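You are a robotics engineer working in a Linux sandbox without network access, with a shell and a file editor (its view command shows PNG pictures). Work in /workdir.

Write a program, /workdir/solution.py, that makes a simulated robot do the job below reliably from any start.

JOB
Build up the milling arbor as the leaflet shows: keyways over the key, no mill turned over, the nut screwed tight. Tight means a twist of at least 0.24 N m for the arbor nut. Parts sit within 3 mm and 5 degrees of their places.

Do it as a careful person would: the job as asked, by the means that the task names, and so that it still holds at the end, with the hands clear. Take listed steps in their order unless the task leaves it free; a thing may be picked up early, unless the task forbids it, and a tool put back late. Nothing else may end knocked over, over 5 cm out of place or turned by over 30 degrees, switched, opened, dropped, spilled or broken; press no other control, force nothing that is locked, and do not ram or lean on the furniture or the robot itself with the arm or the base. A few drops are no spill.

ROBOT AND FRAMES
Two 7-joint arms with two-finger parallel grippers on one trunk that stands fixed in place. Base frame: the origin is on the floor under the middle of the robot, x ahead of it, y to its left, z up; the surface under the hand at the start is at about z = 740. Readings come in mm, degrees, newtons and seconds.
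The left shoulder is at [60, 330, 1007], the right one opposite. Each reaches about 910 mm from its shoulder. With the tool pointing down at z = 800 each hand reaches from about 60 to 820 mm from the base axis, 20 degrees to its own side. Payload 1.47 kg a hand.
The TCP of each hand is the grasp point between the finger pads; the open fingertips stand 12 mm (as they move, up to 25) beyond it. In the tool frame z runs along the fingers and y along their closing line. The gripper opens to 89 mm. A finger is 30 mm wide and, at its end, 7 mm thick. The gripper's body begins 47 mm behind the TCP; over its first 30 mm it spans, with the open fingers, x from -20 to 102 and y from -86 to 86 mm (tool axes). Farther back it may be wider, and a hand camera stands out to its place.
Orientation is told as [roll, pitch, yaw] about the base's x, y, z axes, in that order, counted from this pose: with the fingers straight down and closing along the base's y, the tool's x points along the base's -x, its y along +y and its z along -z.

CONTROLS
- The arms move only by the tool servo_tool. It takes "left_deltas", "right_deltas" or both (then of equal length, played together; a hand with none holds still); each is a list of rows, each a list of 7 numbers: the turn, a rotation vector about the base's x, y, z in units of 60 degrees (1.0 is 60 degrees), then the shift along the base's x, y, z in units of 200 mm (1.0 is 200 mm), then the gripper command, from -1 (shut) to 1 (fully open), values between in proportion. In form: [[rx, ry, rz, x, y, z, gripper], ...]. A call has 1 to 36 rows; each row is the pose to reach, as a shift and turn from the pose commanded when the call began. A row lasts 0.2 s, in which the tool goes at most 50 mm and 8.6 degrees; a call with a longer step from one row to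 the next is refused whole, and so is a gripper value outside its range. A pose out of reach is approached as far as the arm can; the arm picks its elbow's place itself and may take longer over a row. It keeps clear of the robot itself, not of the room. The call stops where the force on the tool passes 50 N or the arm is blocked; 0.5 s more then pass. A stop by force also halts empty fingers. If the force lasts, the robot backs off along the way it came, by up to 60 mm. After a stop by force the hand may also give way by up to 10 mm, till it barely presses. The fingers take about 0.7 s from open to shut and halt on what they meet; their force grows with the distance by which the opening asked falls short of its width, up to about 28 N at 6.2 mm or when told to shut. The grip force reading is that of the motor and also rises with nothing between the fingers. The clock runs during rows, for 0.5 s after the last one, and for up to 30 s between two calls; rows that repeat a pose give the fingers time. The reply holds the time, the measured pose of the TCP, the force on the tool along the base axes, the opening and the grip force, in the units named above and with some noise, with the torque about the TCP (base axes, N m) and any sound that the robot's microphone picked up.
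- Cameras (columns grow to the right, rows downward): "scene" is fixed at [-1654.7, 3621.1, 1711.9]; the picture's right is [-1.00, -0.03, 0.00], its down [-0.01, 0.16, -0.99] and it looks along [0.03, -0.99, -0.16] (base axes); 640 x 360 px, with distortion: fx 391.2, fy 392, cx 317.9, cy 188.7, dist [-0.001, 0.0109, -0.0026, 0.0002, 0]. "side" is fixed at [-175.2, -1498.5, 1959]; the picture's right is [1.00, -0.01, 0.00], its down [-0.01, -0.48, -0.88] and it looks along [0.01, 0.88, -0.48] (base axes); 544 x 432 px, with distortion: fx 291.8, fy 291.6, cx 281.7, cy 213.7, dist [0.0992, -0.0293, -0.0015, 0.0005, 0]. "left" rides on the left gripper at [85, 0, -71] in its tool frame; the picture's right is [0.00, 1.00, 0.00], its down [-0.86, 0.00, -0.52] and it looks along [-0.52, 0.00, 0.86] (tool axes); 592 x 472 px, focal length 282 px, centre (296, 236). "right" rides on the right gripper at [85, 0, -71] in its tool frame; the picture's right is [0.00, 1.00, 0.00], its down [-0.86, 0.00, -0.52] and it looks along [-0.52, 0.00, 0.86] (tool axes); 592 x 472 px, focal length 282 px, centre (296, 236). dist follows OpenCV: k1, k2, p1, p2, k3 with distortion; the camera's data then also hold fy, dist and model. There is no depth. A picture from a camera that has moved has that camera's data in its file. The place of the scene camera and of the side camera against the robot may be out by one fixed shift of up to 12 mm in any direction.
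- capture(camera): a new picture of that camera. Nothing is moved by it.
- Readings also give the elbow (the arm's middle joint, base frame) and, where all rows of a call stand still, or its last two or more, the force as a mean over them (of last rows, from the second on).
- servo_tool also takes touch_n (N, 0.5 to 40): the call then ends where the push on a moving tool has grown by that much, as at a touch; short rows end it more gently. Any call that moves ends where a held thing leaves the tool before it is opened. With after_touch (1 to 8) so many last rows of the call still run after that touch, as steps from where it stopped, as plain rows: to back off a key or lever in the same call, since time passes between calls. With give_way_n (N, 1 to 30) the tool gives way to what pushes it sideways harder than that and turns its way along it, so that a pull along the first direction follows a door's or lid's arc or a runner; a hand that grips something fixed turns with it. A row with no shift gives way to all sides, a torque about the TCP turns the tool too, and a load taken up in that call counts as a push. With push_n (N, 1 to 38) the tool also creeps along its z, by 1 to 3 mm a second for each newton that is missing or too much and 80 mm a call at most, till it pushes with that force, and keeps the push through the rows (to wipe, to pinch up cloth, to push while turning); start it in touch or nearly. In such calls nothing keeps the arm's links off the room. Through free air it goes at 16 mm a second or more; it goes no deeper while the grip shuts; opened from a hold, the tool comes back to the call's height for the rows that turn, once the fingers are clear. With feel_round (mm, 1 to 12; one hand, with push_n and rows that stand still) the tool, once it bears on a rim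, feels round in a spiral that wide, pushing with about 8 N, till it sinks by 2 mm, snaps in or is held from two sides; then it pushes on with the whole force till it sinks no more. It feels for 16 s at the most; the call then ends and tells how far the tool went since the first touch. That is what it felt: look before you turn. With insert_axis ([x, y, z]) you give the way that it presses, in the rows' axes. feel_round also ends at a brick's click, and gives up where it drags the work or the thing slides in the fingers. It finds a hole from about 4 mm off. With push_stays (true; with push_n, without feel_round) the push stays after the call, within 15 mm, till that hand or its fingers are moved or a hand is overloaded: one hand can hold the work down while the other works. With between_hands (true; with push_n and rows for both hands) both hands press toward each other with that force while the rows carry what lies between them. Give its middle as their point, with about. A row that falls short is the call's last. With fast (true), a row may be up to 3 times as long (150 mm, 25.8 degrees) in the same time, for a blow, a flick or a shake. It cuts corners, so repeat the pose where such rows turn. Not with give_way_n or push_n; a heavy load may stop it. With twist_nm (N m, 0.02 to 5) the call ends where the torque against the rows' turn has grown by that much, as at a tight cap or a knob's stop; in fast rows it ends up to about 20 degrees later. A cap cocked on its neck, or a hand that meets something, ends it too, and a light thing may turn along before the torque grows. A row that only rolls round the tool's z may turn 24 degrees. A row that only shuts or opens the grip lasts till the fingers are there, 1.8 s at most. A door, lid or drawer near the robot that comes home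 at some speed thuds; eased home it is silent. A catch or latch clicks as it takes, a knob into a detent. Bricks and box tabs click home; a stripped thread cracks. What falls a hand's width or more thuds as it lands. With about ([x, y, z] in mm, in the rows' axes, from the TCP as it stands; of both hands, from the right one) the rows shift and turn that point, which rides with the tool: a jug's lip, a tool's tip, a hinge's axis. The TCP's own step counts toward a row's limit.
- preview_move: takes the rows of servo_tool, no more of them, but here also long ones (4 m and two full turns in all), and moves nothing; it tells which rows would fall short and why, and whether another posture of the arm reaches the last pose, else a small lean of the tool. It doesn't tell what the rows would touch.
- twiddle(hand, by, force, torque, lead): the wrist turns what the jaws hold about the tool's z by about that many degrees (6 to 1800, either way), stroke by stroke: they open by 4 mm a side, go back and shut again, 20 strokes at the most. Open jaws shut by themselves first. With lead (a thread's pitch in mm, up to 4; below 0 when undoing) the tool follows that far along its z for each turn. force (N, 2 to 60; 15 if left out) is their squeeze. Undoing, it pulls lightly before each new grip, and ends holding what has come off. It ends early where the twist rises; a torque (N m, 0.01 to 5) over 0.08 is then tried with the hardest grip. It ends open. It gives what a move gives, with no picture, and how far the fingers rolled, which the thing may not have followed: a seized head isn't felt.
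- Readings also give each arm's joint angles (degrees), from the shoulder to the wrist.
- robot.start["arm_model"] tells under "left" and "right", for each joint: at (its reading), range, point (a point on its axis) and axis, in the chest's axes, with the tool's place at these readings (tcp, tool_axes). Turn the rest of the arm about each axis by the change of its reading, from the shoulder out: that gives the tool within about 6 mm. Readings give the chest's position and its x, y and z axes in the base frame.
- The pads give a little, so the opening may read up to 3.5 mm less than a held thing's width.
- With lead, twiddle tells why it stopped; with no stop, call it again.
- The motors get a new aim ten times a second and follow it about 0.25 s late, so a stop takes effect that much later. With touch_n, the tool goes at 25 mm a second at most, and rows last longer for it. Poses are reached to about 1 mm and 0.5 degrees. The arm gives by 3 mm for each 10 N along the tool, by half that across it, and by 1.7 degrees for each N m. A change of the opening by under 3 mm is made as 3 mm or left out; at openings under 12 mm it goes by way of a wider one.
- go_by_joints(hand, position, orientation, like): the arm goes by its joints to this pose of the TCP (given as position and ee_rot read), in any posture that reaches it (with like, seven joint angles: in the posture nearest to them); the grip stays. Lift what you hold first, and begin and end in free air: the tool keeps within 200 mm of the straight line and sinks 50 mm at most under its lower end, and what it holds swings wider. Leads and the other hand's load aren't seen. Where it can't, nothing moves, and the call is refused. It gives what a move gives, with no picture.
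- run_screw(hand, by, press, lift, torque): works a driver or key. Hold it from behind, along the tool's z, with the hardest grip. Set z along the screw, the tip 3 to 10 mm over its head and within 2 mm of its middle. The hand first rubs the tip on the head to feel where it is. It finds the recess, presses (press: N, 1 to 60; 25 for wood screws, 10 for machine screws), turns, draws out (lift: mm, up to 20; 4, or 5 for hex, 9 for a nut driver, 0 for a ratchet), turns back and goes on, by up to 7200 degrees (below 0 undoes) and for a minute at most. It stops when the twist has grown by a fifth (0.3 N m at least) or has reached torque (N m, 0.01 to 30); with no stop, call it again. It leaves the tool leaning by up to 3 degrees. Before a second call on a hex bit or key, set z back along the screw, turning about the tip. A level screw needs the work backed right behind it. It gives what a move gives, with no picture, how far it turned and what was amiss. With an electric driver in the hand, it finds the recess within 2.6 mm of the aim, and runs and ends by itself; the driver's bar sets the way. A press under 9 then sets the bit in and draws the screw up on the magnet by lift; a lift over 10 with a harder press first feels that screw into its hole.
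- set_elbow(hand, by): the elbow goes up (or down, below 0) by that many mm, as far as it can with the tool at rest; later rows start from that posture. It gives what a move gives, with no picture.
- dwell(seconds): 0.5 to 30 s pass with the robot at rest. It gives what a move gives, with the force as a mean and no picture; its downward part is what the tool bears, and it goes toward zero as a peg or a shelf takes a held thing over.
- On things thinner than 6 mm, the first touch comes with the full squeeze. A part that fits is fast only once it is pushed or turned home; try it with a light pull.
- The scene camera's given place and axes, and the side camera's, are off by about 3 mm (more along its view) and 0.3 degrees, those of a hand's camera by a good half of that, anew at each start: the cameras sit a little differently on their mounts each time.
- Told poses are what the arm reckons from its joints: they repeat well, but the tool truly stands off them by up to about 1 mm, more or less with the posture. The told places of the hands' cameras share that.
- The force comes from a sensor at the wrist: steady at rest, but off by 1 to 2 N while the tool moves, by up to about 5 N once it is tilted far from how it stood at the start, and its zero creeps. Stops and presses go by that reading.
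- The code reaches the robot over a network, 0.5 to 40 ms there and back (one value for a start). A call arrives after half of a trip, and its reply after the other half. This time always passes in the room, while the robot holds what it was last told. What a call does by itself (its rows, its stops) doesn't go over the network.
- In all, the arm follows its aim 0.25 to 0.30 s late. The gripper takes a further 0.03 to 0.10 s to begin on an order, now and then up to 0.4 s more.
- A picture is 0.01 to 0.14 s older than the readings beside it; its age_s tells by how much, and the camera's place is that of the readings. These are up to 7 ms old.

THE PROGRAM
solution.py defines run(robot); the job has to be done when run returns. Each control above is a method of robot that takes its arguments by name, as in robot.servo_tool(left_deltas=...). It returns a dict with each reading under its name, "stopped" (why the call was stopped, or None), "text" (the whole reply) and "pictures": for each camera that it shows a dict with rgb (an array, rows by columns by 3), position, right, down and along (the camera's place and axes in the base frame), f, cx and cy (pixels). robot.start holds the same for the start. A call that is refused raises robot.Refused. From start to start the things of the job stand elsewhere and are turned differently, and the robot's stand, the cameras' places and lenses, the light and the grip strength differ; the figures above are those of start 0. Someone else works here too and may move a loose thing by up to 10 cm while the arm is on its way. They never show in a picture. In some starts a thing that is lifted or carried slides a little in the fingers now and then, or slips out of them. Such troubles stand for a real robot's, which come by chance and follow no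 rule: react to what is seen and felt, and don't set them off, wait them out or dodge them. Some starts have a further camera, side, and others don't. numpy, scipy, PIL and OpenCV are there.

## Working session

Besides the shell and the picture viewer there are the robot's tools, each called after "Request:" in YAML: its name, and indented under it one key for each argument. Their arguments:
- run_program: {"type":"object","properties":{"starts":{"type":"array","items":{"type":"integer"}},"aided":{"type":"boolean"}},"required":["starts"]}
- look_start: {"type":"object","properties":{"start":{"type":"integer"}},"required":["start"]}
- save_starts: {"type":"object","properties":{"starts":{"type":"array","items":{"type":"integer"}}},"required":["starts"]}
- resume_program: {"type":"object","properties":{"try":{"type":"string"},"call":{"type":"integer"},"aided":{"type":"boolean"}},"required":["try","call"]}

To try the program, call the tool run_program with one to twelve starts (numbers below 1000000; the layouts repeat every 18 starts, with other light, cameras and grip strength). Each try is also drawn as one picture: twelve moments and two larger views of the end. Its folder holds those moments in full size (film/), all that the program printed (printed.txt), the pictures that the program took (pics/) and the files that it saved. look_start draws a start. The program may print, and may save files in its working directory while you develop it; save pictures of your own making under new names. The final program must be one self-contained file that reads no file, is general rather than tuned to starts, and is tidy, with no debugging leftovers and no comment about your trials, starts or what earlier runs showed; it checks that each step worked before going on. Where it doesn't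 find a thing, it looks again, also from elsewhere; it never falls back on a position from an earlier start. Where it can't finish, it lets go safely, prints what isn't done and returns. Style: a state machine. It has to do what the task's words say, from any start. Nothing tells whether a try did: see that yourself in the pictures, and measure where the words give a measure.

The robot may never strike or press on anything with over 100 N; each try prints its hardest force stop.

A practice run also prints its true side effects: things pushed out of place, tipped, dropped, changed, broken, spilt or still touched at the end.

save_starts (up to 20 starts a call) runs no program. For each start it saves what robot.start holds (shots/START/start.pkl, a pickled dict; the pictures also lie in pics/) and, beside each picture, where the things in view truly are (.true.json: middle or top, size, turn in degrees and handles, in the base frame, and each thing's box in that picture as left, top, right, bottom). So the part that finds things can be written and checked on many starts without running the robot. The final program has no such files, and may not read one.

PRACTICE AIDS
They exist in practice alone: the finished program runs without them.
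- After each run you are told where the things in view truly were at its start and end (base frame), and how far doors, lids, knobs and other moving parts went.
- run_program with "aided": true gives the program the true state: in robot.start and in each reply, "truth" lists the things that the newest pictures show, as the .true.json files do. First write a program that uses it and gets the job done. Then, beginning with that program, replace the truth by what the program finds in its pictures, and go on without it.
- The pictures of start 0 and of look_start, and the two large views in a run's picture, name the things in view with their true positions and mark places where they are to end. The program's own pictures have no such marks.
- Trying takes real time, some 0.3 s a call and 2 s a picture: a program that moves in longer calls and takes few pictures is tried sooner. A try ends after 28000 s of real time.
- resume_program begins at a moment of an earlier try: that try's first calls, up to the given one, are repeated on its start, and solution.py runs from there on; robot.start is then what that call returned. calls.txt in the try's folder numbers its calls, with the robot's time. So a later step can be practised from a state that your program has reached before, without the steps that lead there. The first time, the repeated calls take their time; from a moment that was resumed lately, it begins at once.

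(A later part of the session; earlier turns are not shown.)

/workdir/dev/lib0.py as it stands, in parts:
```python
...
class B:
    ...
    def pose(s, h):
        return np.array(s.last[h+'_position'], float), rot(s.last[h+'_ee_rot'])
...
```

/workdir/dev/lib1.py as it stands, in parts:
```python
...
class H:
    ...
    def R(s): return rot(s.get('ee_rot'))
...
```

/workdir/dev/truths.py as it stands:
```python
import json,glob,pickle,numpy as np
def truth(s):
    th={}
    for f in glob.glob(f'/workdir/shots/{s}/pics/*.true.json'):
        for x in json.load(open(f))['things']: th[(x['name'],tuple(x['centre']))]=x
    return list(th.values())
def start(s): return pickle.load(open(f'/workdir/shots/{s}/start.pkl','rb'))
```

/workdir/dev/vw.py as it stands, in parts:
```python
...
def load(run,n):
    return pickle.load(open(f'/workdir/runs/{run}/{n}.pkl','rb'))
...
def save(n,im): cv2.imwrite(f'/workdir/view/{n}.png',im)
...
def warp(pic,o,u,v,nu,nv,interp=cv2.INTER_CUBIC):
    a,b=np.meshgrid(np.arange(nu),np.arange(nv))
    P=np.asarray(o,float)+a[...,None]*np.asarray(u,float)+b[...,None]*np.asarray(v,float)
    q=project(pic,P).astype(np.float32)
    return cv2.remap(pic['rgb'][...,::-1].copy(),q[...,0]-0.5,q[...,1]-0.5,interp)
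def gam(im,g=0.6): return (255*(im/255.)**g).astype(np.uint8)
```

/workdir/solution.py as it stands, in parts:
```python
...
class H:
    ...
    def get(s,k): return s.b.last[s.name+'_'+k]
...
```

```bash
cd /workdir; head -12 runs/005_start1/printed.txt | sed -E "s/ T \[[^]]*\]//" | cut -c1-200; cd dev; python3 -c "
from vw import *
r='005_start0'
d=load(r,'hand0'); p=np.array(d['read']['right_position']); print(p)
a=gam(warp(d['pic'],p+[-150,0,330],[.5,0,0],[0,0,-.5],600,760))
d=load(r,'hand1'); p=np.array(d['read']['right_position']); print(p)
b=gam(warp(d['pic'],p+[-150,0,330],[.5,0,0],[0,0,-.5],600,760))
for im in (a,b):
    for x in range(-150,151,50):
        cv2.line(im,(int((x+150)*2),0),(int((x+150)*2),760),(0,255,255),1)
    for z in range(0,330,50):
        y=int((330-z)*2); cv2.line(im,(0,y),(600,y),(0,255,255),1); cv2.putText(im,str(z),(0,y-2),0,.4,(0,255,255))
save('a',np.hstack([a,b]))
"
```

```text
8.0 l low [462. 210. 766.] [461.6, 209.9, 765.7] [-0.1, 0.0, 20.1] F [0.1, 0.0, 0.4] w 55.9 0.0 q4,7 [139.4, -154.9] 
9.8 l touch  [461.4, 209.3, 762.0] [-0.1, 0.0, 20.1] F [0.2, -0.2, 0.1] w 55.9 0.0 q4,7 [139.3, -155.3] ['stopped in row 6 (left hand): the force on the tool changed by as much as was asked; the comma
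tip z 740.4315726358573
10.9 l back  [461.3, 209.3, 762.1] [-0.1, 0.0, 20.1] F [0.0, -0.1, 0.1] w 55.9 0.1 q4,7 [139.3, -155.3] 
12.4 l grip  [461.9, 209.8, 763.5] [0.0, 0.0, 19.7] F [-1.0, 0.3, 3.6] w 47.6 27.7 q4,7 [139.2, -155.4] 
13.6 l lift [462.  210.  782.1] [461.6, 209.8, 781.2] [0.0, 0.1, 20.2] F [0.2, -0.3, -1.2] w 47.6 28.1 q4,7 [139.2, -152.3] 
[([462.0, 210.0, 763.0], 38.0, 0)]
15.4 l up [462. 210. 980.] [462.8, 210.1, 980.1] [0.0, 0.1, 20.2] F [0.4, -0.1, -0.8] w 47.6 27.3 q4,7 [125.2, -137.9] 
17.7 l turn [462. 210. 980.] [461.7, 209.8, 979.1] [0.1, 0.0, 79.5] F [0.0, -0.2, -0.9] w 47.6 28.1 q4,7 [125.5, -79.9] 
[([462.0, 210.0, 961.0], 97.0, 0)]
23.4 l set [462.  210.  761.1] [463.0, 209.8, 763.5] [0.1, 0.0, 19.9] F [0.1, -0.5, 0.1] w 47.6 27.6 q4,7 [138.9, -155.4] ['stopped in row 4 (left hand): the force on the tool changed by as much as wa
24.8 l grip  [463.0, 211.0, 763.7] [0.1, 0.0, 19.9] F [0.1, -0.1, -0.1] w 60.1 0.0 q4,7 [139.0, -155.5] 
[ 400.1  -99.9 1049.9]
[ 400.2 -100.  1049.8]
```

View /workdir/view/a.png

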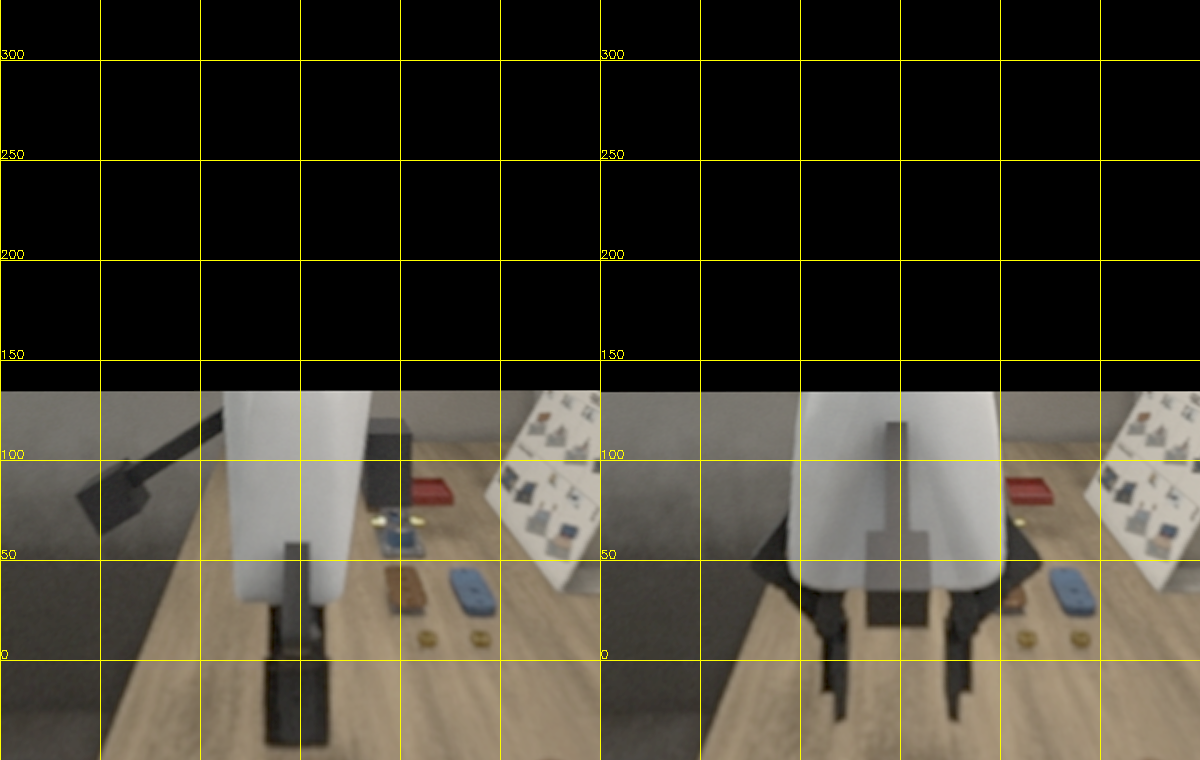

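```bash
cd /workdir/dev; python3 -c "
from vw import *
for r,ns in [('004_start0',['long1','side1','short1','slab','short2','side2','long2','angle','far']),('003_start0',['long1','side1','short1'])]:
  for n in ns:
    for k in ['pre','over']:
        try: d=load(r,n+'_'+k)
        except: continue
        h=d['hand']; R=d['read']; print(n,k,h,R[h+'_position'],R[h+'_ee_rot'][2],'el',R[h+'_elbow'],R[h+'_joint angles'])
"
```

```text
long1 pre left [506.9, 94.0, 801.0] 89.8 el [189.1, 250.0, 1263.0] [34.1, 20.6, -6.5, 120.0, 3.5, 39.5, -64.8]
long1 over left [591.7, 0.2, 975.1] 115.3 el [222.7, 218.1, 1228.9] [35.9, 31.5, -5.8, 72.7, 2.9, 75.7, -34.5]
side1 pre right [718.0, -253.9, 799.6] -89.9 el [303.1, -197.1, 1115.9] [37.5, 62.2, -53.1, 70.4, 48.9, 70.0, -106.0]
side1 over right [589.9, -1.0, 971.9] -13.1 el [194.0, -156.0, 1208.1] [62.8, 40.2, -49.0, 71.7, 29.8, 80.9, -150.8]
short1 pre left [435.7, 153.4, 801.1] -120.2 el [142.1, 302.1, 1292.1] [9.6, 7.0, 15.4, 139.9, -3.4, 33.4, 87.5]
short1 over left [590.3, 2.1, 975.3] 84.8 el [247.9, 258.0, 1226.0] [14.4, 33.2, 25.4, 72.8, -14.0, 76.9, -55.8]
slab pre right [447.1, -62.9, 800.1] -89.7 el [144.9, -227.1, 1273.1] [60.6, 17.2, -26.0, 127.6, 12.2, 37.8, -64.5]
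slab over right [590.8, -0.3, 974.9] 12.6 el [183.9, -116.0, 1172.0] [71.6, 52.7, -73.2, 69.5, 49.6, 89.9, 175.3]
short2 pre left [498.4, 33.9, 801.7] 20.2 el [221.0, 268.1, 1250.0] [14.9, 25.6, 20.4, 114.0, -13.1, 42.6, -116.7]
short2 over left [586.6, -2.5, 975.2] -25.0 el [197.0, 171.9, 1218.1] [58.3, 36.5, -39.5, 72.4, 22.6, 78.8, 175.1]
side2 pre right [731.1, -166.9, 798.6] -29.9 el [354.0, -363.2, 1042.0] [163.5, -81.7, -98.4, 54.9, -78.2, 88.2, -112.5]
side2 over right [590.0, 0.1, 973.7] 87.9 el [311.1, -316.9, 1165.9] [171.2, -54.9, -103.3, 69.8, -52.8, 91.2, 149.2]
long2 pre left [701.7, 176.9, 801.5] 20.1 el [336.9, 390.1, 1097.0] [158.2, -67.7, -115.9, 70.4, -59.4, 75.5, -120.5]
long2 over left [589.3, 0.2, 975.7] -70.2 el [293.0, 303.8, 1190.9] [174.8, -46.7, -116.5, 70.6, -40.9, 85.6, 162.4]
angle pre right [651.2, -143.6, 799.4] -19.7 el [341.0, -430.0, 1005.0] [150.4, -91.8, -82.1, 83.1, -92.8, 97.8, -107.0]
angle over right [589.8, -0.1, 977.0] 65.4 el [325.9, -322.9, 1141.1] [170.2, -62.4, -92.1, 68.6, -63.3, 97.8, 174.8]
far pre left [700.6, 9.6, 870.3] -19.5 el [352.0, 300.8, 1056.9] [175.5, -80.4, -88.6, 56.1, -87.4, 89.7, -147.6]
long1 pre left [506.3, 94.1, 801.0] 90.1 el [172.0, 216.9, 1258.9] [54.0, 23.0, -27.1, 119.6, 16.0, 41.0, -73.4]
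long1 over left [591.1, -0.6, 981.4] 114.8 el [205.9, 184.1, 1221.0] [52.6, 35.0, -31.6, 70.7, 18.0, 79.0, -42.9]
side1 pre right [717.0, -254.9, 798.8] -89.8 el [301.9, -200.0, 1121.0] [36.7, 60.8, -50.8, 71.2, 46.6, 68.5, -105.5]
side1 over right [591.4, 0.5, 978.6] -19.9 el [197.0, -161.0, 1210.1] [60.9, 39.5, -46.2, 70.2, 27.6, 81.4, -142.6]
short1 pre left [435.5, 153.2, 801.0] -119.9 el [137.1, 290.0, 1291.9] [30.1, 6.8, -4.8, 140.0, 1.0, 33.2, 84.6]
short1 over left [590.9, 0.5, 979.8] 85.0 el [229.0, 229.0, 1230.1] [30.1, 31.3, 2.6, 72.0, -1.5, 76.6, -62.4]
```

```bash
cd /workdir/dev; cat > p1_head.py <<'EOF'
"""Build up the milling arbor: collars, mills and bush in the leaflet's order, then the nut.

Lengths are in mm, angles in degrees and forces in N, in the robot's base frame unless said otherwise.
The job is run by the state machine `Job`; each state returns the next one.
"""
from dataclasses import dataclass, field

import cv2
import numpy as np
from scipy import ndimage, optimize
from scipy.spatial.transform import Rotation


# ---------------------------------------------------------------- the kit

@dataclass(frozen=True)
class Kind:
    name: str
    diameter: float
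    height: float


LONG = Kind("long collar", 27, 16)
SHORT = Kind("short collar", 27, 9)
SIDE = Kind("side mill", 52, 10)
SLAB = Kind("slab mill", 42, 20)
ANGLE = Kind("angle mill", 48, 11)
BUSH = Kind("running bush", 36, 22)
NUT = Kind("arbor nut", 32, 14)
KINDS = (LONG, SHORT, SIDE, SLAB, ANGLE, BUSH, NUT)
LEAFLET_ORDER = (LONG, SIDE, SHORT, SLAB, SHORT, SIDE, LONG, ANGLE, SHORT, BUSH, LONG, NUT)

BENCH = 740.0
PLATE_TOP = BENCH + 10
PLATE_HALF = np.array([32.0, 55.0])     # along the key's direction, across it
FIRST_SEAT = BENCH + 46
KEY_TOP = BENCH + 148
SHOULDER = BENCH + 192
TIP = BENCH + 204.7
LEAFLET_SLOPE = 60.0
TRAVEL_Z = TIP + 85


# ---------------------------------------------------------------- geometry

UP = np.array([0.0, 0.0, 1.0])


def wrap(angle):
    return (angle + 180.0) % 360.0 - 180.0


def heading(angle):
    angle = np.radians(angle)
    return np.stack([np.cos(angle), np.sin(angle)], -1)


def bearing(vector):
    return np.degrees(np.arctan2(vector[1], vector[0]))


def at(xy, z):
    xy = np.asarray(xy, float)[..., :2]
    return np.concatenate([xy, np.broadcast_to(np.asarray(z, float)[..., None], xy.shape[:-1] + (1,))], -1)


def tool_axes(yaw, lean=0.0, roll=0.0):
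    return Rotation.from_euler("xyz", [roll, lean, yaw], degrees=True).as_matrix() * [-1, 1, -1]


def fingertip(opening):
    """How far the fingertips stand beyond the TCP; the fingers swing on links of 55 mm."""
    return np.sqrt(55.0 ** 2 - (opening / 2 - 9.0) ** 2) - 30.0


@dataclass
class Part:
    kind: Kind
    xy: np.ndarray
    keyway: float = None        # bearing of the keyway, once seen from near


@dataclass
class Arbor:
    xy: np.ndarray
    key: float                  # bearing of the key


@dataclass
class Leaflet:
    """The leaflet's lower edge on the bench, from its right end to its left."""
    right: np.ndarray
    left: np.ndarray

    @property
    def back(self):
        return heading(bearing(self.left - self.right) - 90)


EOF
cat > p3_arm.py <<'EOF'
# ---------------------------------------------------------------- the arms

class Stuck(Exception):
    """A move did not get where it was meant to go."""


class Link:
    """The robot and its latest readings."""

    def __init__(self, robot):
        self.robot = robot
        self.reply = robot.start

    def call(self, control, **arguments):
        try:
            self.reply = getattr(self.robot, control)(**arguments)
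        except self.robot.Refused as refusal:
            raise Stuck(f"{control} was refused: {refusal}") from refusal
        return self.reply


class Arm:
    UPPER, FORE, WRIST_OUT, WRIST_UP = 297.7, 351.2, 76.0, 247.0
    STRETCH = 638.0             # greatest distance from shoulder to wrist that is used
    ROLL_LIMIT = 160.0          # of the last joint
    OPEN = 88.9

    def __init__(self, link, name):
        self.link, self.name = link, name
        self.side = 1 if name == "left" else -1
        chest = np.array(link.reply["chest position"], float)
        self.shoulder = chest + link.reply["arm_model"][name]["point"][0]
        self.jaws = 1.0
        self.camera_shift = np.zeros(3)     # the camera's error, in the tool's axes
        self.arbor_xy = None                # where this arm finds the arbor's axis
        self.parked = False

    def read(self, what):
        return self.link.reply[f"{self.name}_{what}"]

    @property
    def position(self):
        return np.array(self.read("position"), float)

    @property
    def axes(self):
        roll, lean, yaw = self.read("ee_rot")
        return tool_axes(yaw, lean, roll)

    @property
    def yaw(self):
        return self.read("ee_rot")[2]

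    @property
    def lean(self):
        return self.read("ee_rot")[1]

    @property
    def opening(self):
        return self.read("gripper_width")

    @property
    def force(self):
        return np.array(self.read("force"), float)

    def wrist(self, position, axes):
        along = axes[:, 2]
        flange = position - self.WRIST_UP * along
        out = flange - self.shoulder
        out -= along * (out @ along)
        return flange - self.WRIST_OUT * out / np.linalg.norm(out)

    def reaches(self, position, axes):
        return 230 < np.linalg.norm(self.wrist(position, axes) - self.shoulder) < self.STRETCH

    def last_joint(self, xy, yaw):
        return wrap(self.side * (yaw - bearing(xy[:2] - self.shoulder[:2])) - 180)

    def posture(self, position, yaw, lean):
        """Joint angles for this pose with the elbow straight up, clear of everything on the bench."""
        axes = tool_axes(yaw, lean)
        arm = self.wrist(position, axes) - self.shoulder
        span = min(np.linalg.norm(arm), self.UPPER + self.FORE - 1)
        lift = np.arccos((self.UPPER ** 2 + span ** 2 - self.FORE ** 2) / (2 * self.UPPER * span))
        bend = np.arccos((span ** 2 - self.UPPER ** 2 - self.FORE ** 2) / (2 * self.UPPER * self.FORE))
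        second = 79.8 - np.degrees(np.arcsin(arm[2] / span) + lift)
        fourth = 23.0 + np.degrees(bend)
        outward = np.degrees(np.arcsin(axes[:2, 2] @ heading(bearing(arm))))
        return [-self.side * bearing(arm), second, 0.0, fourth, 0.0, 180 - second - fourth - outward,
                self.last_joint(position, yaw)]

    def travel(self, position, yaw, lean=0.0):
        """Go by the joints to a pose high over the bench."""
        self.parked = False
        self.link.call("go_by_joints", hand=self.name, position=[float(v) for v in position],
                       orientation=[0.0, float(lean), float(wrap(yaw))],
                       like=[float(v) for v in self.posture(position, yaw, lean)])
        if np.linalg.norm(self.position - position) > 6:
            raise Stuck(f"the {self.name} hand did not get to {np.round(position)}")

    def play(self, rows, **limits):
        self.parked = False
        rows = [[float(v) for v in row] for row in rows]
        return self.link.call("servo_tool", **{f"{self.name}_deltas": rows}, **limits)["stopped"]

    def glide(self, position, yaw=None, lean=None, step=35.0, **limits):
        """Go in a straight line, turning the way that the last joint allows. Tells whether it got there."""
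        position = np.asarray(position, float)
        lean = self.lean if lean is None else lean
        turn = 0.0
        if yaw is not None:
            turn = wrap(yaw - self.yaw)
            swing = wrap(bearing(position - self.shoulder) - bearing(self.position - self.shoulder))
            joint = self.read("joint angles")[6] + self.side * (turn - swing)
            if abs(turn) > 10:
                turn += self.side * 360 * np.round((self.last_joint(position, yaw) - joint) / 360)
        while True:
            start, axes, yaw_now, lean_now = self.position, self.axes, self.yaw, self.lean
            count = int(max(np.linalg.norm(position - start) / step, np.hypot(turn, lean - lean_now) / 7.5)) + 1
            now = min(count, 34 if abs(turn) < 160 else int(count * 160 / abs(turn)), 34)
            rows = []
            for share in np.arange(1, now + 1) / count:
                goal = tool_axes(yaw_now + share * turn, lean_now + share * (lean - lean_now))
                spin = Rotation.from_matrix(goal @ axes.T).as_rotvec(degrees=True)
                rows.append([*spin / 60, *(position - start) * share / 200, self.jaws])
            if self.play(rows + rows[-1:] * (2 if now == count else 0), **limits):
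                return False
            if now == count:
                return np.linalg.norm(self.position - position) < 5
            turn -= turn * now / count + wrap(self.yaw - yaw_now - turn * now / count)

    def go(self, position, yaw=None, lean=None, **options):
        if not self.glide(position, yaw, lean, **options):
            raise Stuck(f"the {self.name} hand did not get to {np.round(position)}")

    def shift(self, by, turn=0.0, step=3.0, **limits):
        """Add a small shift and a turn about the vertical to the commanded pose. Tells whether it ran through."""
        by = np.asarray(by, float)
        count = min(int(max(np.linalg.norm(by) / step, abs(turn) / 4)) + 1, 34)
        rows = [[0, 0, turn * share / 60, *by * share / 200, self.jaws] for share in np.arange(1, count + 1) / count]
        return not self.play(rows + rows[-1:] * 2, **limits)

    def set_jaws(self, opening):
        self.jaws = float(np.clip(2 * opening / self.OPEN - 1, -1, 1))
        self.play([[0, 0, 0, 0, 0, 0, self.jaws]] * 3)

    def rise(self):
        """Go up to the travelling height, drawing in as far as the arm needs to."""
        if self.position[2] < TRAVEL_Z - 10:
            self.go(self.entry(self.position, self.axes))

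    def entry(self, position, axes):
        """The nearest place within reach at travelling height."""
        point = at(position, TRAVEL_Z)
        inward = at(heading(bearing(self.shoulder - point)), 0)
        while np.linalg.norm(self.wrist(point, axes) - self.shoulder) > self.STRETCH - 5:
            point = point + 4 * inward
        return point

    def park(self):
        if not self.parked:
            self.rise()
            self.travel(self.shoulder + [320, self.side * 130, 90], self.side * 100)
            self.parked = True

    def look(self):
        picture = self.link.robot.capture(camera=self.name)["pictures"][self.name]
        return View(picture, self.axes @ self.camera_shift)


# ---------------------------------------------------------------- planning

def hand_boxes(opening):
    """Fingers, knuckles, body and camera as boxes in the tool's frame: lower and upper corners."""
    finger, knuckle = opening / 2 + 12, 57 + opening / 3
    lower = [[-16, -finger, -20], [-18, -knuckle, -70], [-42, -56, -215], [30, -18, -125]]
    upper = [[16, finger, 25], [18, knuckle, -15], [42, 56, -45], [114, 18, -60]]
    return np.array(lower, float), np.array(upper, float)


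def obstacles(arbor, leaflet, parts):
    """Everything on the bench as balls: rows of x, y, z and radius."""
    balls = [[*arbor.xy, z, 28 if z < KEY_TOP + 30 else 17] for z in np.arange(BENCH + 20, TIP - 5, 12)]
    along, across = heading(arbor.key), heading(arbor.key + 90)
    for a in np.linspace(-1, 1, 5):
        for b in np.linspace(-1, 1, 9):
            spot = arbor.xy + a * (PLATE_HALF[0] - 7) * along + b * (PLATE_HALF[1] - 7) * across
            balls.append([*spot, PLATE_TOP, 9])
    for part in parts:
        balls.append([*part.xy, BENCH + part.kind.height / 2, part.kind.diameter / 2])
    if leaflet is not None:
        run, rise = heading(LEAFLET_SLOPE)
        for foot in np.linspace(leaflet.right, leaflet.left, 22):
            for up in np.arange(0, 310, 18):
                balls.append([*(foot + (up * run + 8) * leaflet.back), BENCH + up * rise, 14])
    return np.array(balls)


def clearance(arm, position, axes, opening, balls):
    lower, upper = hand_boxes(opening)
    local = ((balls[:, :3] - position) @ axes)[:, None]
    to_hand = np.linalg.norm(np.maximum(np.maximum(lower - local, local - upper), 0), axis=2).min(1)
    to_wrist = np.linalg.norm(balls[:, :3] - arm.wrist(position, axes), axis=1) - 45
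    return (np.minimum(to_hand, to_wrist) - balls[:, 3]).min()


@dataclass
class Approach:
    """A way for a hand to come down on a spot of the bench."""
    arm: Arm
    yaw: float
    lean: float
    cost: float = 0.0
    hover: np.ndarray = field(default=None, repr=False)
    entry: np.ndarray = field(default=None, repr=False)


HOVER = 38.0


def ready_opening(kind):
    return kind.diameter + 14


def grasp_point(xy, kind, yaw, lean):
    """The TCP's place when the ready fingers touch the bench beside the part; a leaning hand uses its low corner."""
    axes = tool_axes(yaw, lean)
    tips = axes[:, 2] * fingertip(ready_opening(kind))
    corner = axes[:, 0] * np.sign(-axes[2, 0])
    return at(xy - tips[:2] - min(abs(lean), 7) * corner[:2], BENCH - tips[2] - 15 * corner[2])


def approaches(arm, xy, kind, leans, balls):
    """All free ways for this arm to come down on a part."""
    opening = ready_opening(kind)
    near = balls[np.linalg.norm(balls[:, :2] - xy, axis=1) < 300]
    for lean in leans:
        for yaw in np.arange(-180.0, 180.0, 10.0):
            axes = tool_axes(yaw, lean)
            point = grasp_point(xy, kind, yaw, lean)
            hover = point + HOVER * UP
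            joint = abs(arm.last_joint(point, yaw))
            if joint > arm.ROLL_LIMIT or not (arm.reaches(point, axes) and arm.reaches(hover, axes)):
                continue
            entry = arm.entry(hover, axes)
            way = [point, *np.linspace(hover, entry, 7)]
            room = min(clearance(arm, spot, axes, opening, near) for spot in way) if len(near) else np.inf
            if room > 3:
                cost = 2 * abs(lean) + max(25 - room, 0) + 3 * max(10 - room, 0) + max(joint - 120, 0) / 8
                yield Approach(arm, yaw, lean, cost, hover, entry)


EOF
cat > p4_job.py <<'EOF'
# ---------------------------------------------------------------- the job

@dataclass
class Hold:
    """A part in the fingers, in the tool's frame."""
    centre: np.ndarray          # of its upper face
    keyway: float               # the keyway's bearing less the hand's yaw


class Job:
    def __init__(self, robot):
        self.link = Link(robot)
        self.arms = [Arm(self.link, "left"), Arm(self.link, "right")]
        self.arbor = self.leaflet = None
        self.parts = []
        self.done = 0
        self.tries = 0
        self.part = self.way = self.hold = None

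    @property
    def kind(self):
        return LEAFLET_ORDER[self.done]

    @property
    def seat(self):
        return FIRST_SEAT + sum(kind.height for kind in LEAFLET_ORDER[:self.done])

    @property
    def arm(self):
        return self.way.arm

    @property
    def builders(self):
        return [arm for arm in self.arms if arm.reaches(at(self.arbor.xy, TIP + 42), tool_axes(0))]

    def other(self, arm):
        return self.arms[1 - self.arms.index(arm)]

    def balls(self):
        return obstacles(self.arbor, self.leaflet, [part for part in self.parts if part is not self.part])

    def run(self):
        state = self.survey
        while state is not None:
            log("STATE", state.__name__, self.done)
            state = state()

    def survey(self):
        views = []
        for arm in self.arms:
            arm.park()
        for arm in self.arms:
            arm.set_jaws(arm.OPEN)
            for x, y in ((560, 330), (600, 90)):
                arm.travel(np.array([x, arm.side * y, 1080.0]), arm.side * 20)
                views.append(arm.look()); tag('survey')
            arm.park()
        self.arbor, self.leaflet, self.parts = truth_survey()
        return self.choose

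    def over_arbor(self, arm):
        return arm.entry(self.arbor.xy, tool_axes(0))

    def gauge(self, arm):
        self.other(arm).park()
        arm.set_jaws(arm.OPEN)
        outward = bearing(self.arbor.xy - arm.shoulder[:2])
        yaws = outward + arm.side * np.array([45, 135, 225, 315])
        arm.travel(self.over_arbor(arm), yaws[0])
        arm.look(); tag('plate')
        arm.go(at(self.arbor.xy, TIP + 42))
        for yaw in yaws:
            arm.go(at(self.arbor.xy, TIP + 18), yaw, 0)
            arm.look(); tag('gauge')
        arm.go(at(self.arbor.xy, TIP + 42))
        arm.rise()
        arm.arbor_xy = self.arbor.xy.copy()

    def fits_arbor(self, arm, yaw, keyway):
        if keyway is None:
            return True
        return abs(arm.last_joint(self.arbor.xy, yaw + self.arbor.key - keyway)) < arm.ROLL_LIMIT

    def choose(self):
        options = []
        for self.part in [part for part in self.parts if part.kind is self.kind]:
            balls = self.balls()
            ways = [way for arm in self.builders for way in approaches(arm, self.part.xy, self.kind, [0], balls)
                    if self.fits_arbor(way.arm, way.yaw, self.part.keyway)]
            if not ways:
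                leans = [0, -4, 4, -8, 8, -12, 12, -16, 16, -20, 20]
                ways = [way for arm in self.arms for way in approaches(arm, self.part.xy, self.kind, leans, balls)]
                for way in ways:
                    way.cost += 100
            for way in ways:
                options.append((way.cost + np.linalg.norm(self.part.xy - self.arbor.xy) / 100, self.part, way))
        _, self.part, self.way = min(options, key=lambda option: option[0])
        log('way', self.part, self.way.arm.name, self.way)
        if self.arm in self.builders and self.arm.arbor_xy is None:
            self.gauge(self.arm)
        return self.inspect

    def inspect(self):
        arm, way = self.arm, self.way
        self.other(arm).park()
        arm.travel(way.entry, way.yaw, way.lean)
        arm.look(); tag('entry')
        arm.jaws = 2 * ready_opening(self.kind) / arm.OPEN - 1
        arm.go(way.hover, way.yaw, way.lean)
        view = arm.look(); tag('hover', kind=self.kind.name)
        xy, keyway = truth_part(self.kind, self.part.xy)
        moved = np.linalg.norm(xy - self.part.xy) > 6
        self.part.xy, self.part.keyway = xy, keyway
        if moved or (way.cost < 100 and not self.fits_arbor(arm, way.yaw, keyway)):
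            arm.go(way.entry)
            return self.choose
        return self.grasp

    def grasp(self):
        arm, way, kind = self.arm, self.way, self.kind
        point = grasp_point(self.part.xy, kind, way.yaw, way.lean)
        arm.go(point + 24 * UP, way.yaw, way.lean)
        arm.shift(at(point - arm.position, -27), touch_n=2)
        touch = arm.position[2]
        log('touch', touch - point[2])
        growth = fingertip(kind.diameter) - fingertip(ready_opening(kind))
        arm.shift((growth + (0 if kind is ANGLE else 0.8)) * UP)
        arm.set_jaws(0)
        floor = BENCH + touch - point[2]
        arm.look(); tag('grip', kind=kind.name, floor=floor)
        xy, keyway = truth_part(kind, self.part.xy)
        centre = (at(xy, floor + kind.height) - arm.position) @ arm.axes
        centre[1] = 0
        self.hold = Hold(centre, None if keyway is None else keyway - arm.yaw)
        log('hold', self.hold, arm.opening)
        arm.go(way.hover, way.yaw, way.lean, step=15)
        arm.go(way.entry, way.yaw, way.lean)
        return self.carry if way.cost < 100 else self.set_down

    def set_down(self):
        arm, kind, balls = self.arm, self.kind, self.balls()
        spots = [np.array([x, y]) for x in np.arange(380.0, 640, 30) for y in np.arange(-390.0, 400, 30)]
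        spots.sort(key=lambda spot: np.linalg.norm(spot - self.part.xy))
        for spot in spots:
            if (np.linalg.norm(balls[:, :2] - spot, axis=1) - balls[:, 3]).min() < kind.diameter / 2 + 45:
                continue
            if not any(np.linalg.norm(spot - other.shoulder[:2]) < 640 for other in self.builders):
                continue
            ways = list(approaches(arm, spot, kind, [self.way.lean], balls))
            if ways:
                break
        way = min(ways, key=lambda way: way.cost + abs(wrap(way.yaw - arm.yaw)) / 30)
        arm.go(way.entry, way.yaw, way.lean)
        arm.go(way.hover, way.yaw, way.lean)
        arm.shift(-(HOVER + 2) * UP, touch_n=3)
        self.part.xy = (arm.position + arm.axes @ self.hold.centre)[:2]
        self.part.keyway = None
        arm.set_jaws(ready_opening(kind))
        arm.go(way.hover)
        arm.go(way.entry)
        return self.choose

    def aim(self, yaw, bottom):
        """Where the TCP has to be for the held part to stand on the arbor's axis, its lower face at this height."""
        return at(self.arm.arbor_xy, bottom + self.kind.height) - tool_axes(yaw) @ self.hold.centre

    @property
    def bottom(self):
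        return (self.arm.position + self.arm.axes @ self.hold.centre)[2] - self.kind.height

    def carry(self):
        arm = self.arm
        if self.kind is NUT:
            yaw = bearing(self.arbor.xy - arm.shoulder[:2]) + 180
        else:
            yaw = self.arbor.key - self.hold.keyway
        arm.go(self.over_arbor(arm), yaw, 0)
        arm.go(self.aim(yaw, TIP + 10), yaw, 0)
        arm.look(); tag('over', kind=self.kind.name, centre=self.hold.centre)
        arm.go(self.aim(yaw, TIP + 3), yaw, 0)
        self.parts = [part for part in self.parts if part is not self.part]
        return self.screw if self.kind is NUT else self.thread

    def thread(self):
        arm = self.arm
        goal = max(self.seat - 1.5, self.bottom - (arm.position[2] - (TIP - 45)))
        for attempt in range(8):
            arm.shift((goal - self.bottom) * UP, touch_n=6)
            log('thread', round(self.bottom, 1), 'goal', round(goal, 1), (arm.position + arm.axes @ self.hold.centre)[:2] - arm.arbor_xy)
            if self.bottom < goal + 3:
                break
            if abs(self.bottom - KEY_TOP) < 5:
                arm.shift([0, 0, 1], turn=(-1) ** attempt * 4 * (attempt + 1))
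            else:
                arm.shift(at(arm.force / 3, 0))
        else:
            raise Stuck('thread')
        arm.look(); tag('in', kind=self.kind.name, centre=self.hold.centre)
        arm.set_jaws(ready_opening(self.kind))
        arm.go(at(arm.position, TIP + 42))
        return self.check

    def check(self):
        arm = self.arm
        yaw = bearing(self.arbor.xy - arm.shoulder[:2]) + arm.side * 35
        arm.jaws = 1.0
        arm.go(at(self.arbor.xy - 40 * heading(yaw), TIP + 42), yaw, 0)
        arm.look(); tag('check', kind=self.kind.name, seat=self.seat)
        arm.rise()
        self.done += 1
        return self.choose

    def screw(self):
        arm = self.arm
        arm.shift(-14 * UP, step=1.5, touch_n=4)
        log('nut at', self.bottom)
        arm.look(); tag('nut')
        return None


EOF
cat > shim.py <<'EOF'
# ---- development recorder
import pickle, time
np.set_printoptions(precision=2, suppress=True)
_LOG = open('log.txt', 'w'); _REC = []; _STATE = {'truth': [], 'start': None}
def log(*a): print(*a, file=_LOG, flush=True)
def tag(name, **kw):
    _REC[-1].update(tag=name, **kw)
class Recorder:
    def __init__(s, robot):
        s._r = robot; s.start = robot.start; s.Refused = robot.Refused; s.last = robot.start; s.n = 0
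        _STATE['start'] = robot.start.get('truth'); _STATE['truth'] = robot.start.get('truth')
    def __getattr__(s, name):
        def f(**kw):
            s.n += 1
            try: r = getattr(s._r, name)(**kw)
            except s.Refused as e:
                log(s.n, name, 'REFUSED', e); raise
            if name == 'capture':
                h = kw['camera']; _STATE['truth'] = r.get('truth')
                p = dict(r['pictures'][h]); p['rgb'] = cv2.imencode('.png', p['rgb'])[1]
                _REC.append({'n': s.n, 'hand': h, 'pic': p, 'truth': r.get('truth'), 'tag': _STATE.get('state'), 'read': {k: v for k, v in s.last.items() if k.startswith(h)}})
                log(s.n, 'capture', h, len(_REC) - 1)
                return r
            s.last = r
            h = kw.get('hand') or ('left' if 'left_deltas' in kw else 'right')
            extra = [l for l in r['text'].split('\n') if not l.startswith(('left', 'right', 'chest', 'time', 'truth'))]
            opts = {k: v for k, v in kw.items() if not k.endswith('deltas') and k not in ('hand', 'like', 'position', 'orientation')}
            log(s.n, f"{r['time_s']:.1f}", name[:5], h[0], opts or '', r[h + '_position'], r[h + '_ee_rot'], 'F', r[h + '_force'], 'T', r[h + '_wrist_torque'], 'w', r[h + '_gripper_width'], r[h + '_finger_force'], 'q', [int(v) for v in r[h + '_joint angles']], [e.replace('the force on the tool changed by as much as was asked; the commanded pose now lies on the row\'s line, as far along as the tool got', 'TOUCH') for e in extra] or '')
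            return r
        return f
def run(robot):
    t0 = time.process_time()
    try: Job(Recorder(robot)).run()
    except Exception as e:
        import traceback; log(traceback.format_exc()); print('EXC', repr(e)[:200])
    finally:
        pickle.dump(_REC, open('rec.pkl', 'wb')); log('cpu', time.process_time() - t0)
EOF
cat > aid.py <<'EOF'
class View:
    def __init__(s, *a): pass
_ARB={0:(590,0),1:(590,150),2:(590,0),3:(590,-50),4:(590,-250),5:(640,0),6:(590,150),7:(640,100),8:(590,50),9:(590,50),10:(590,100),11:(640,100),12:(640,100),13:(590,150),14:(590,-50),15:(590,0),16:(590,150),17:(640,-100)}
_FIRST=FIRSTS
def truth_survey():
    th={}
    for r in [{'truth':_STATE['start']}]+_REC:
        for t in r['truth']: th[(t['name'],tuple(t['centre']))]=t
    names={k.name:k for k in KINDS}
    parts=[Part(names[t['name']],np.array(t['centre'][:2])) for t in th.values() if t['name'] in names]
    s=max(_FIRST,key=lambda s:sum(any(np.allclose(p.xy,q) for p in parts) for q in _FIRST[s]))
    lf=[t for t in th.values() if t['name']=='leaflet']; log('layout',s,len(parts),lf)
    A=np.array(_ARB[s],float)
    if lf:
        c=np.array(lf[0]['centre'][:2]); b=heading(lf[0]['yaw']+90); a=heading(lf[0]['yaw']+180); c=c-b*85
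    else: c=A+[200,0]; a=heading(90)
    return Arbor(A,180.0),Leaflet(c-a*190,c+a*190),parts
def truth_part(kind,xy):
    T=[t for t in _STATE['truth'] if t['name']==kind.name]
    t=min(T,key=lambda t:np.linalg.norm(t['centre'][:2]-xy))
    return np.array(t['centre'][:2]),None if kind is NUT else wrap(t['yaw']-90)
EOF
python3 - <<'EOF'
from truths import *
F={s:[t['centre'][:2] for t in truth(s)][:4] for s in range(18)}
s=open('aid.py').read().replace('FIRSTS',repr(F)); open('aid.py','w').write(s)
from vw import *
print([t for t in load('004_start0','long1_held')['truth'] if t['name']=='leaflet'])
EOF
cat p1_head.py p3_arm.py p4_job.py aid.py shim.py > ../solution.py; python3 -c "import ast;ast.parse(open('/workdir/solution.py').read())"
```

```text
[{'name': 'leaflet', 'centre': [881.0, -7.0, 873.0], 'size': [420.0, 193.0, 265.0], 'yaw': -89.0, 'tilt': 0, 'foot_top_z': [740.0, 1005.0]}]
```

Request:
run_program:
  starts: [9]
  aided: true

```text
start 9: the program ran to its end; ended at 548 s after 347 calls; force stops 0; side effects: ga long is still touched; picture: runs/006_start9/film.png
truly, at the start (base frame, mm): long collar middle [605.0, 176.0, 748.0], turned 138.0 degrees; side mill middle [457.0, -97.0, 745.0], turned -141.0 degrees; short collar middle [638.0, 394.0, 744.0], turned -154.0 degrees; slab mill middle [747.0, -144.0, 750.0], turned -96.0 degrees; short collar middle [505.0, 115.0, 744.0], turned 60.0 degrees; side mill middle [436.0, 65.0, 745.0], turned 114.0 degrees; long collar middle [465.0, 385.0, 748.0], turned 163.0 degrees; angle mill middle [610.0, -90.0, 745.0], turned -88.0 degrees; short collar middle [664.0, 217.0, 744.0], turned 57.0 degrees; running bush middle [520.0, -297.0, 751.0], turned 85.0 degrees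; long collar middle [676.0, 100.0, 748.0], turned -147.0 degrees; arbor nut middle [594.0, 288.0, 747.0], turned -39.0 degrees
truly, at the end (base frame, mm): side mill middle [590.0, 50.0, 855.0], turned -89.0 degrees; slab mill middle [590.0, 50.0, 831.0], turned -90.0 degrees; side mill middle [590.0, 50.0, 807.0], turned -89.0 degrees; long collar middle [590.0, 50.0, 926.0], turned -89.0 degrees; angle mill middle [590.0, 50.0, 881.0], turned -89.0 degrees; running bush middle [590.0, 50.0, 907.0], turned -89.0 degrees; leaflet middle [849.0, 161.0, 873.0], turned -90.0 degrees; cover nut middle [570.0, -630.0, 747.0], turned 90.0 degrees
EXC Stuck('thread')
```

```bash
cd /workdir; L=runs/006_start9/log.txt; grep -E "^(thread|touch|hold|layout|cpu)|heard|REFUSED" $L | cut -c1-170 | head -70; sed -n 1,45p $L | cut -c1-190 | grep go_by | head -8; tail -22 $L | head -8 | cut -c1-220
```

```text
layout 9 12 [{'name': 'leaflet', 'centre': [849.0, 161.0, 873.0], 'size': [420.0, 193.0, 265.0], 'yaw': -90.0, 'tilt': 0, 'foot_top_z': [740.0, 1005.0]}]
touch 0.3157086130159996
hold Hold(centre=array([-0.08,  0.  ,  9.58]), keyway=177.9) 26.9
thread 874.9 goal 874.1 [-0.44 -0.08]
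touch 0.3126278733654999
hold Hold(centre=array([ 0.08,  0.  , 12.99]), keyway=183.6) 52.0
thread 931.6 goal 876.7 [ 0.42 -0.27]
thread 930.6 goal 876.7 [ 0.12 -0.17]
thread 926.8 goal 876.7 [-0.06 -0.37]
thread 926.6 goal 876.7 [-0.08 -0.37]
thread 926.4 goal 876.7 [-0.06 -0.37]
thread 925.7 goal 876.7 [-0.28 -0.04]
thread 925.3 goal 876.7 [-0.38 -0.02]
thread 876.6 goal 876.7 [-0.38 -0.02]
touch 0.11570861301595414
hold Hold(centre=array([-0.66,  0.  , 16.98]), keyway=-196.0) 26.9
thread 872.9 goal 873.7 [ 0.35 -0.06]
touch -0.11395160225572454
hold Hold(centre=array([-0.3 ,  0.  ,  4.71]), keyway=-6.0) 42.0
thread 930.7 goal 875.0 [-0.21  0.07]
thread 930.5 goal 875.0 [-0.41 -0.33]
thread 875.0 goal 875.0 [-0.4   0.07]
touch 0.11570861301595414
hold Hold(centre=array([-0.24,  0.  , 16.98]), keyway=117.4) 26.9
thread 934.0 goal 873.7 [ 0.17 -0.3 ]
thread 873.8 goal 873.7 [-0.21 -0.27]
touch 0.41262787336552265
hold Hold(centre=array([-0.4 ,  0.  , 13.09]), keyway=309.0) 52.0
thread 877.1 goal 876.6 [-0.02 -0.04]
touch 0.21570861301597688
hold Hold(centre=array([0.33, 0.  , 9.68]), keyway=262.7) 26.9
thread 873.8 goal 874.0 [-0.37  0.03]
touch 0.491667355485788
hold Hold(centre=array([-0.8 ,  0.  , 11.91]), keyway=-48.19999999999999) 47.6
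thread 931.1 goal 876.8 [ 0.05 -0.25]
thread 877.3 goal 876.8 [-0.14 -0.27]
touch 0.21570861301597688
hold Hold(centre=array([-0.16,  0.  , 16.88]), keyway=296.0) 26.9
thread 887.1 goal 885.5 [-0.28 -0.6 ]
touch -0.02128846769142001
hold Hold(centre=array([-0.3 ,  0.  ,  3.12]), keyway=-184.7) 36.0
thread 930.5 goal 894.5 [0.1  0.01]
thread 895.9 goal 894.5 [-0.31  0.12]
touch 0.3157086130159996
hold Hold(centre=array([0.8 , 0.  , 9.78]), keyway=-107.0) 26.9
thread 933.8 goal 916.5 [-0.04  0.53]
thread 933.9 goal 916.5 [-0.04  0.63]
thread 920.8 goal 916.5 [-0.23  0.41]
thread 920.8 goal 916.5 [-0.22  0.42]
thread 920.8 goal 916.5 [-0.22  0.42]
thread 920.7 goal 916.5 [-0.23  0.51]
thread 920.7 goal 916.5 [-0.12  0.52]
thread 920.7 goal 916.5 [-0.12  0.52]
cpu 3.270500369
1 2.3 go_by l  [379.9, 460.7, 1096.7] [0.1, 0.2, 100.3] F [-0.2, 0.2, -0.1] T [-0.03, -0.03, 0.0] w 88.7 0.0 q [-20, -25, -1, 119, 0, 85, -101] 
2 4.7 go_by r  [379.9, -460.1, 1096.5] [0.0, 0.0, -100.1] F [0.0, 0.0, 0.1] T [-0.02, 0.0, 0.01] w 88.7 0.0 q [-21, -25, 0, 120, 0, 85, -101] 
4 7.7 go_by l  [560.1, 329.5, 1080.1] [0.2, 0.1, 19.8] F [-0.4, 0.4, 0.1] T [-0.06, -0.06, 0.0] w 88.7 0.0 q [-4, 4, 4, 93, 0, 82, -159] 
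6 9.2 go_by l  [600.3, 88.8, 1079.3] [0.2, 0.1, 20.0] F [-0.1, -0.1, -0.2] T [0.01, -0.02, 0.0] w 88.7 0.1 q [22, 25, 2, 64, -1, 90, -135] 
8 11.1 go_by l  [379.0, 460.8, 1097.3] [-0.1, 0.0, 100.0] F [-0.3, 0.4, 0.4] T [-0.05, -0.04, 0.0] w 88.7 0.0 q [-20, -25, -1, 120, 0, 85, -101] 
10 14.9 go_by r  [560.3, -330.8, 1080.1] [-0.1, -0.1, -20.2] F [0.2, 0.1, 0.1] T [-0.03, 0.03, 0.02] w 88.7 0.1 q [-4, 4, 4, 93, 0, 82, -159] 
12 16.2 go_by r  [600.4, -89.6, 1079.9] [-0.3, -0.1, -20.2] F [0.1, 0.3, 0.0] T [-0.04, 0.0, 0.0] w 88.7 0.1 q [22, 25, 2, 64, -1, 90, -135] 
14 18.2 go_by r  [380.1, -461.3, 1097.0] [0.0, 0.3, -100.0] F [0.0, -0.2, 0.1] T [0.01, -0.01, 0.01] w 88.7 0.0 q [-20, -25, -1, 119, 0, 85, -102] 
thread 920.8 goal 916.5 [-0.22  0.42]
341 541.3 servo l  [590.1, 49.7, 946.6] [0.0, -0.3, -73.1] F [-0.5, 0.1, 0.0] T [-0.03, -0.07, 0.0] w 26.9 28.0 q [15, 26, 15, 85, -7, 68, 139] 
342 542.5 servo l {'touch_n': 6} [590.0, 49.8, 946.5] [-0.1, -0.3, -73.1] F [-0.3, 0.0, 0.3] T [-0.01, -0.05, -0.01] w 26.9 27.9 q [15, 26, 15, 85, -7, 68, 139] ['stopped in row 4 (left hand): TOUCH']
thread 920.7 goal 916.5 [-0.23  0.51]
343 543.7 servo l  [590.1, 49.7, 946.6] [0.0, -0.3, -73.1] F [-0.5, 0.1, 0.2] T [-0.02, -0.05, 0.0] w 26.9 27.9 q [15, 26, 15, 85, -7, 68, 139] 
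344 544.9 servo l {'touch_n': 6} [590.1, 49.8, 946.5] [0.0, -0.3, -73.1] F [-0.2, 0.1, 0.3] T [-0.03, -0.05, 0.0] w 26.9 27.5 q [15, 26, 15, 85, -7, 68, 139] ['stopped in row 4 (left hand): TOUCH']
thread 920.7 goal 916.5 [-0.12  0.52]
345 546.1 servo l  [590.1, 49.8, 946.6] [0.0, -0.3, -73.1] F [-0.5, 0.0, 0.2] T [-0.02, -0.07, 0.0] w 26.9 27.9 q [15, 26, 15, 85, -7, 68, 139] 
```

```bash
cd /workdir; L=runs/006_start9/log.txt; grep -n -B1 -A17 "thread 931.6" $L | grep servo | cut -d' ' -f5- | sed -E "s/ w .* q \[[^]]*\]//; s/\['stopped in //" | cut -c1-150 | head -14
cd dev; cat p1_head.py p3_arm.py p4_job.py aid.py shim.py > ../solution.py; cat >> ../solution.py <<'EOF'
def run(robot):
    j=Job(Recorder(robot)); L=j.arms[0]
    try:
        j.arbor=Arbor(np.array([590.,50]),180.); j.parts=[Part(NUT,np.array([594.,288]))]; j.done=11
        L.arbor_xy=np.array([589.8,49.9]); j.arms[1].parked=True
        L.set_jaws(45); L.go(at(L.position,1000)); L.rise()
        st=j.choose
        while st: st=st()
        def near(): 
            L.look(); log([(t['name'],t['centre'],t['yaw'],t['tilt']) for t in _STATE['truth'] if abs(t['centre'][0]-590)<9 and t['centre'][2]>885])
        near()
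        for k in range(3):
            r=j.link.call('twiddle',hand='left',by=720,force=15,torque=0.4,lead=1.75); near()
            log('bottom',j.bottom)
        L.go(at(L.position,1000)); near()
    except Exception:
        import traceback; log(traceback.format_exc())
    pickle.dump(_REC, open('rec.pkl', 'wb'))
EOF
```

```text
{'touch_n': 6} [590.5, 49.7, 954.6] [0.1, 0.0, -4.0] F [-0.2, 0.3, -1.4] T [-0.05, -0.02, -0.01] row 8 (left hand): TOUCH']
 [590.4, 49.7, 954.5] [0.1, 0.0, -4.0] F [-0.1, 0.2, -1.5] T [-0.04, -0.02, -0.01] 
{'touch_n': 6} [590.2, 49.8, 953.6] [0.1, 0.0, -4.0] F [-0.2, 0.1, -1.3] T [-0.02, -0.03, 0.0] row 3 (left hand): TOUCH']
 [590.1, 49.9, 953.6] [0.1, 0.0, -4.0] F [-0.2, 0.3, -1.1] T [-0.06, -0.02, 0.0] 
{'touch_n': 6} [590.0, 49.6, 949.8] [0.1, -0.1, -4.0] F [-0.6, 0.1, -0.3] T [-0.05, -0.08, 0.0] row 4 (left hand): TOUCH']
 [590.0, 49.6, 949.8] [0.1, -0.1, -4.0] F [-0.4, 0.3, -0.5] T [-0.06, -0.06, 0.0] 
{'touch_n': 6} [590.0, 49.6, 949.6] [0.1, 0.0, -4.0] F [-0.5, 0.1, -0.1] T [-0.03, -0.08, 0.01] row 3 (left hand): TOUCH']
 [590.0, 49.6, 949.6] [0.1, -0.1, -4.0] F [-0.6, 0.0, -0.4] T [-0.02, -0.08, 0.0] 
{'touch_n': 6} [590.0, 49.6, 949.4] [0.1, -0.1, -4.0] F [-0.6, 0.3, -0.2] T [-0.06, -0.09, 0.01] row 3 (left hand): TOUCH']
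 [590.0, 49.6, 949.4] [0.1, -0.1, -4.0] F [-0.3, 0.1, -0.5] T [-0.03, -0.06, 0.01] 
{'touch_n': 6} [589.8, 50.0, 948.7] [-0.2, 0.0, -4.0] F [-0.2, 0.1, -0.3] T [-0.11, -0.13, 0.02] row 4 (left hand): TOUCH']
 [589.8, 50.0, 948.7] [-0.2, -0.1, -4.0] F [-0.2, 0.4, -0.1] T [-0.09, -0.07, 0.0] 
{'touch_n': 6} [589.7, 50.0, 948.3] [-0.1, 0.0, -4.0] F [0.6, -0.3, -0.9] T [-0.04, -0.07, 0.0] row 4 (left hand): TOUCH']
```

Request:
resume_program:
  try: "006_start9"
  call: 336
  aided: true

```text
start 9: the program ran to its end; ended at 716 s after 28 calls; force stops 1, the hardest at 50 N; side effects: ga nut is still touched; picture: runs/007_start9/film.png
truly, at the start (base frame, mm): long collar middle [605.0, 176.0, 748.0], turned 138.0 degrees; side mill middle [457.0, -97.0, 745.0], turned -141.0 degrees; short collar middle [638.0, 394.0, 744.0], turned -154.0 degrees; slab mill middle [747.0, -144.0, 750.0], turned -96.0 degrees; short collar middle [505.0, 115.0, 744.0], turned 60.0 degrees; side mill middle [436.0, 65.0, 745.0], turned 114.0 degrees; long collar middle [465.0, 385.0, 748.0], turned 163.0 degrees; angle mill middle [610.0, -90.0, 745.0], turned -88.0 degrees; short collar middle [664.0, 217.0, 744.0], turned 57.0 degrees; running bush middle [520.0, -297.0, 751.0], turned 85.0 degrees; long collar middle [676.0, 100.0, 748.0], turned -147.0 degrees; arbor nut middle [594.0, 288.0, 747.0], turned -39.0 degrees
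truly, at the end (base frame, mm): side mill middle [590.0, 50.0, 855.0], turned -91.0 degrees; slab mill middle [590.0, 50.0, 831.0], turned -91.0 degrees; side mill middle [590.0, 50.0, 807.0], turned -89.0 degrees; long collar middle [590.0, 50.0, 926.0], turned -91.0 degrees; angle mill middle [590.0, 50.0, 881.0], turned -91.0 degrees; running bush middle [590.0, 50.0, 907.0], turned -91.0 degrees; arbor nut middle [590.0, 50.0, 941.0], turned 39.0 degrees; leaflet middle [849.0, 161.0, 873.0], turned -90.0 degrees; cover nut middle [570.0, -630.0, 747.0], turned 90.0 degrees
```

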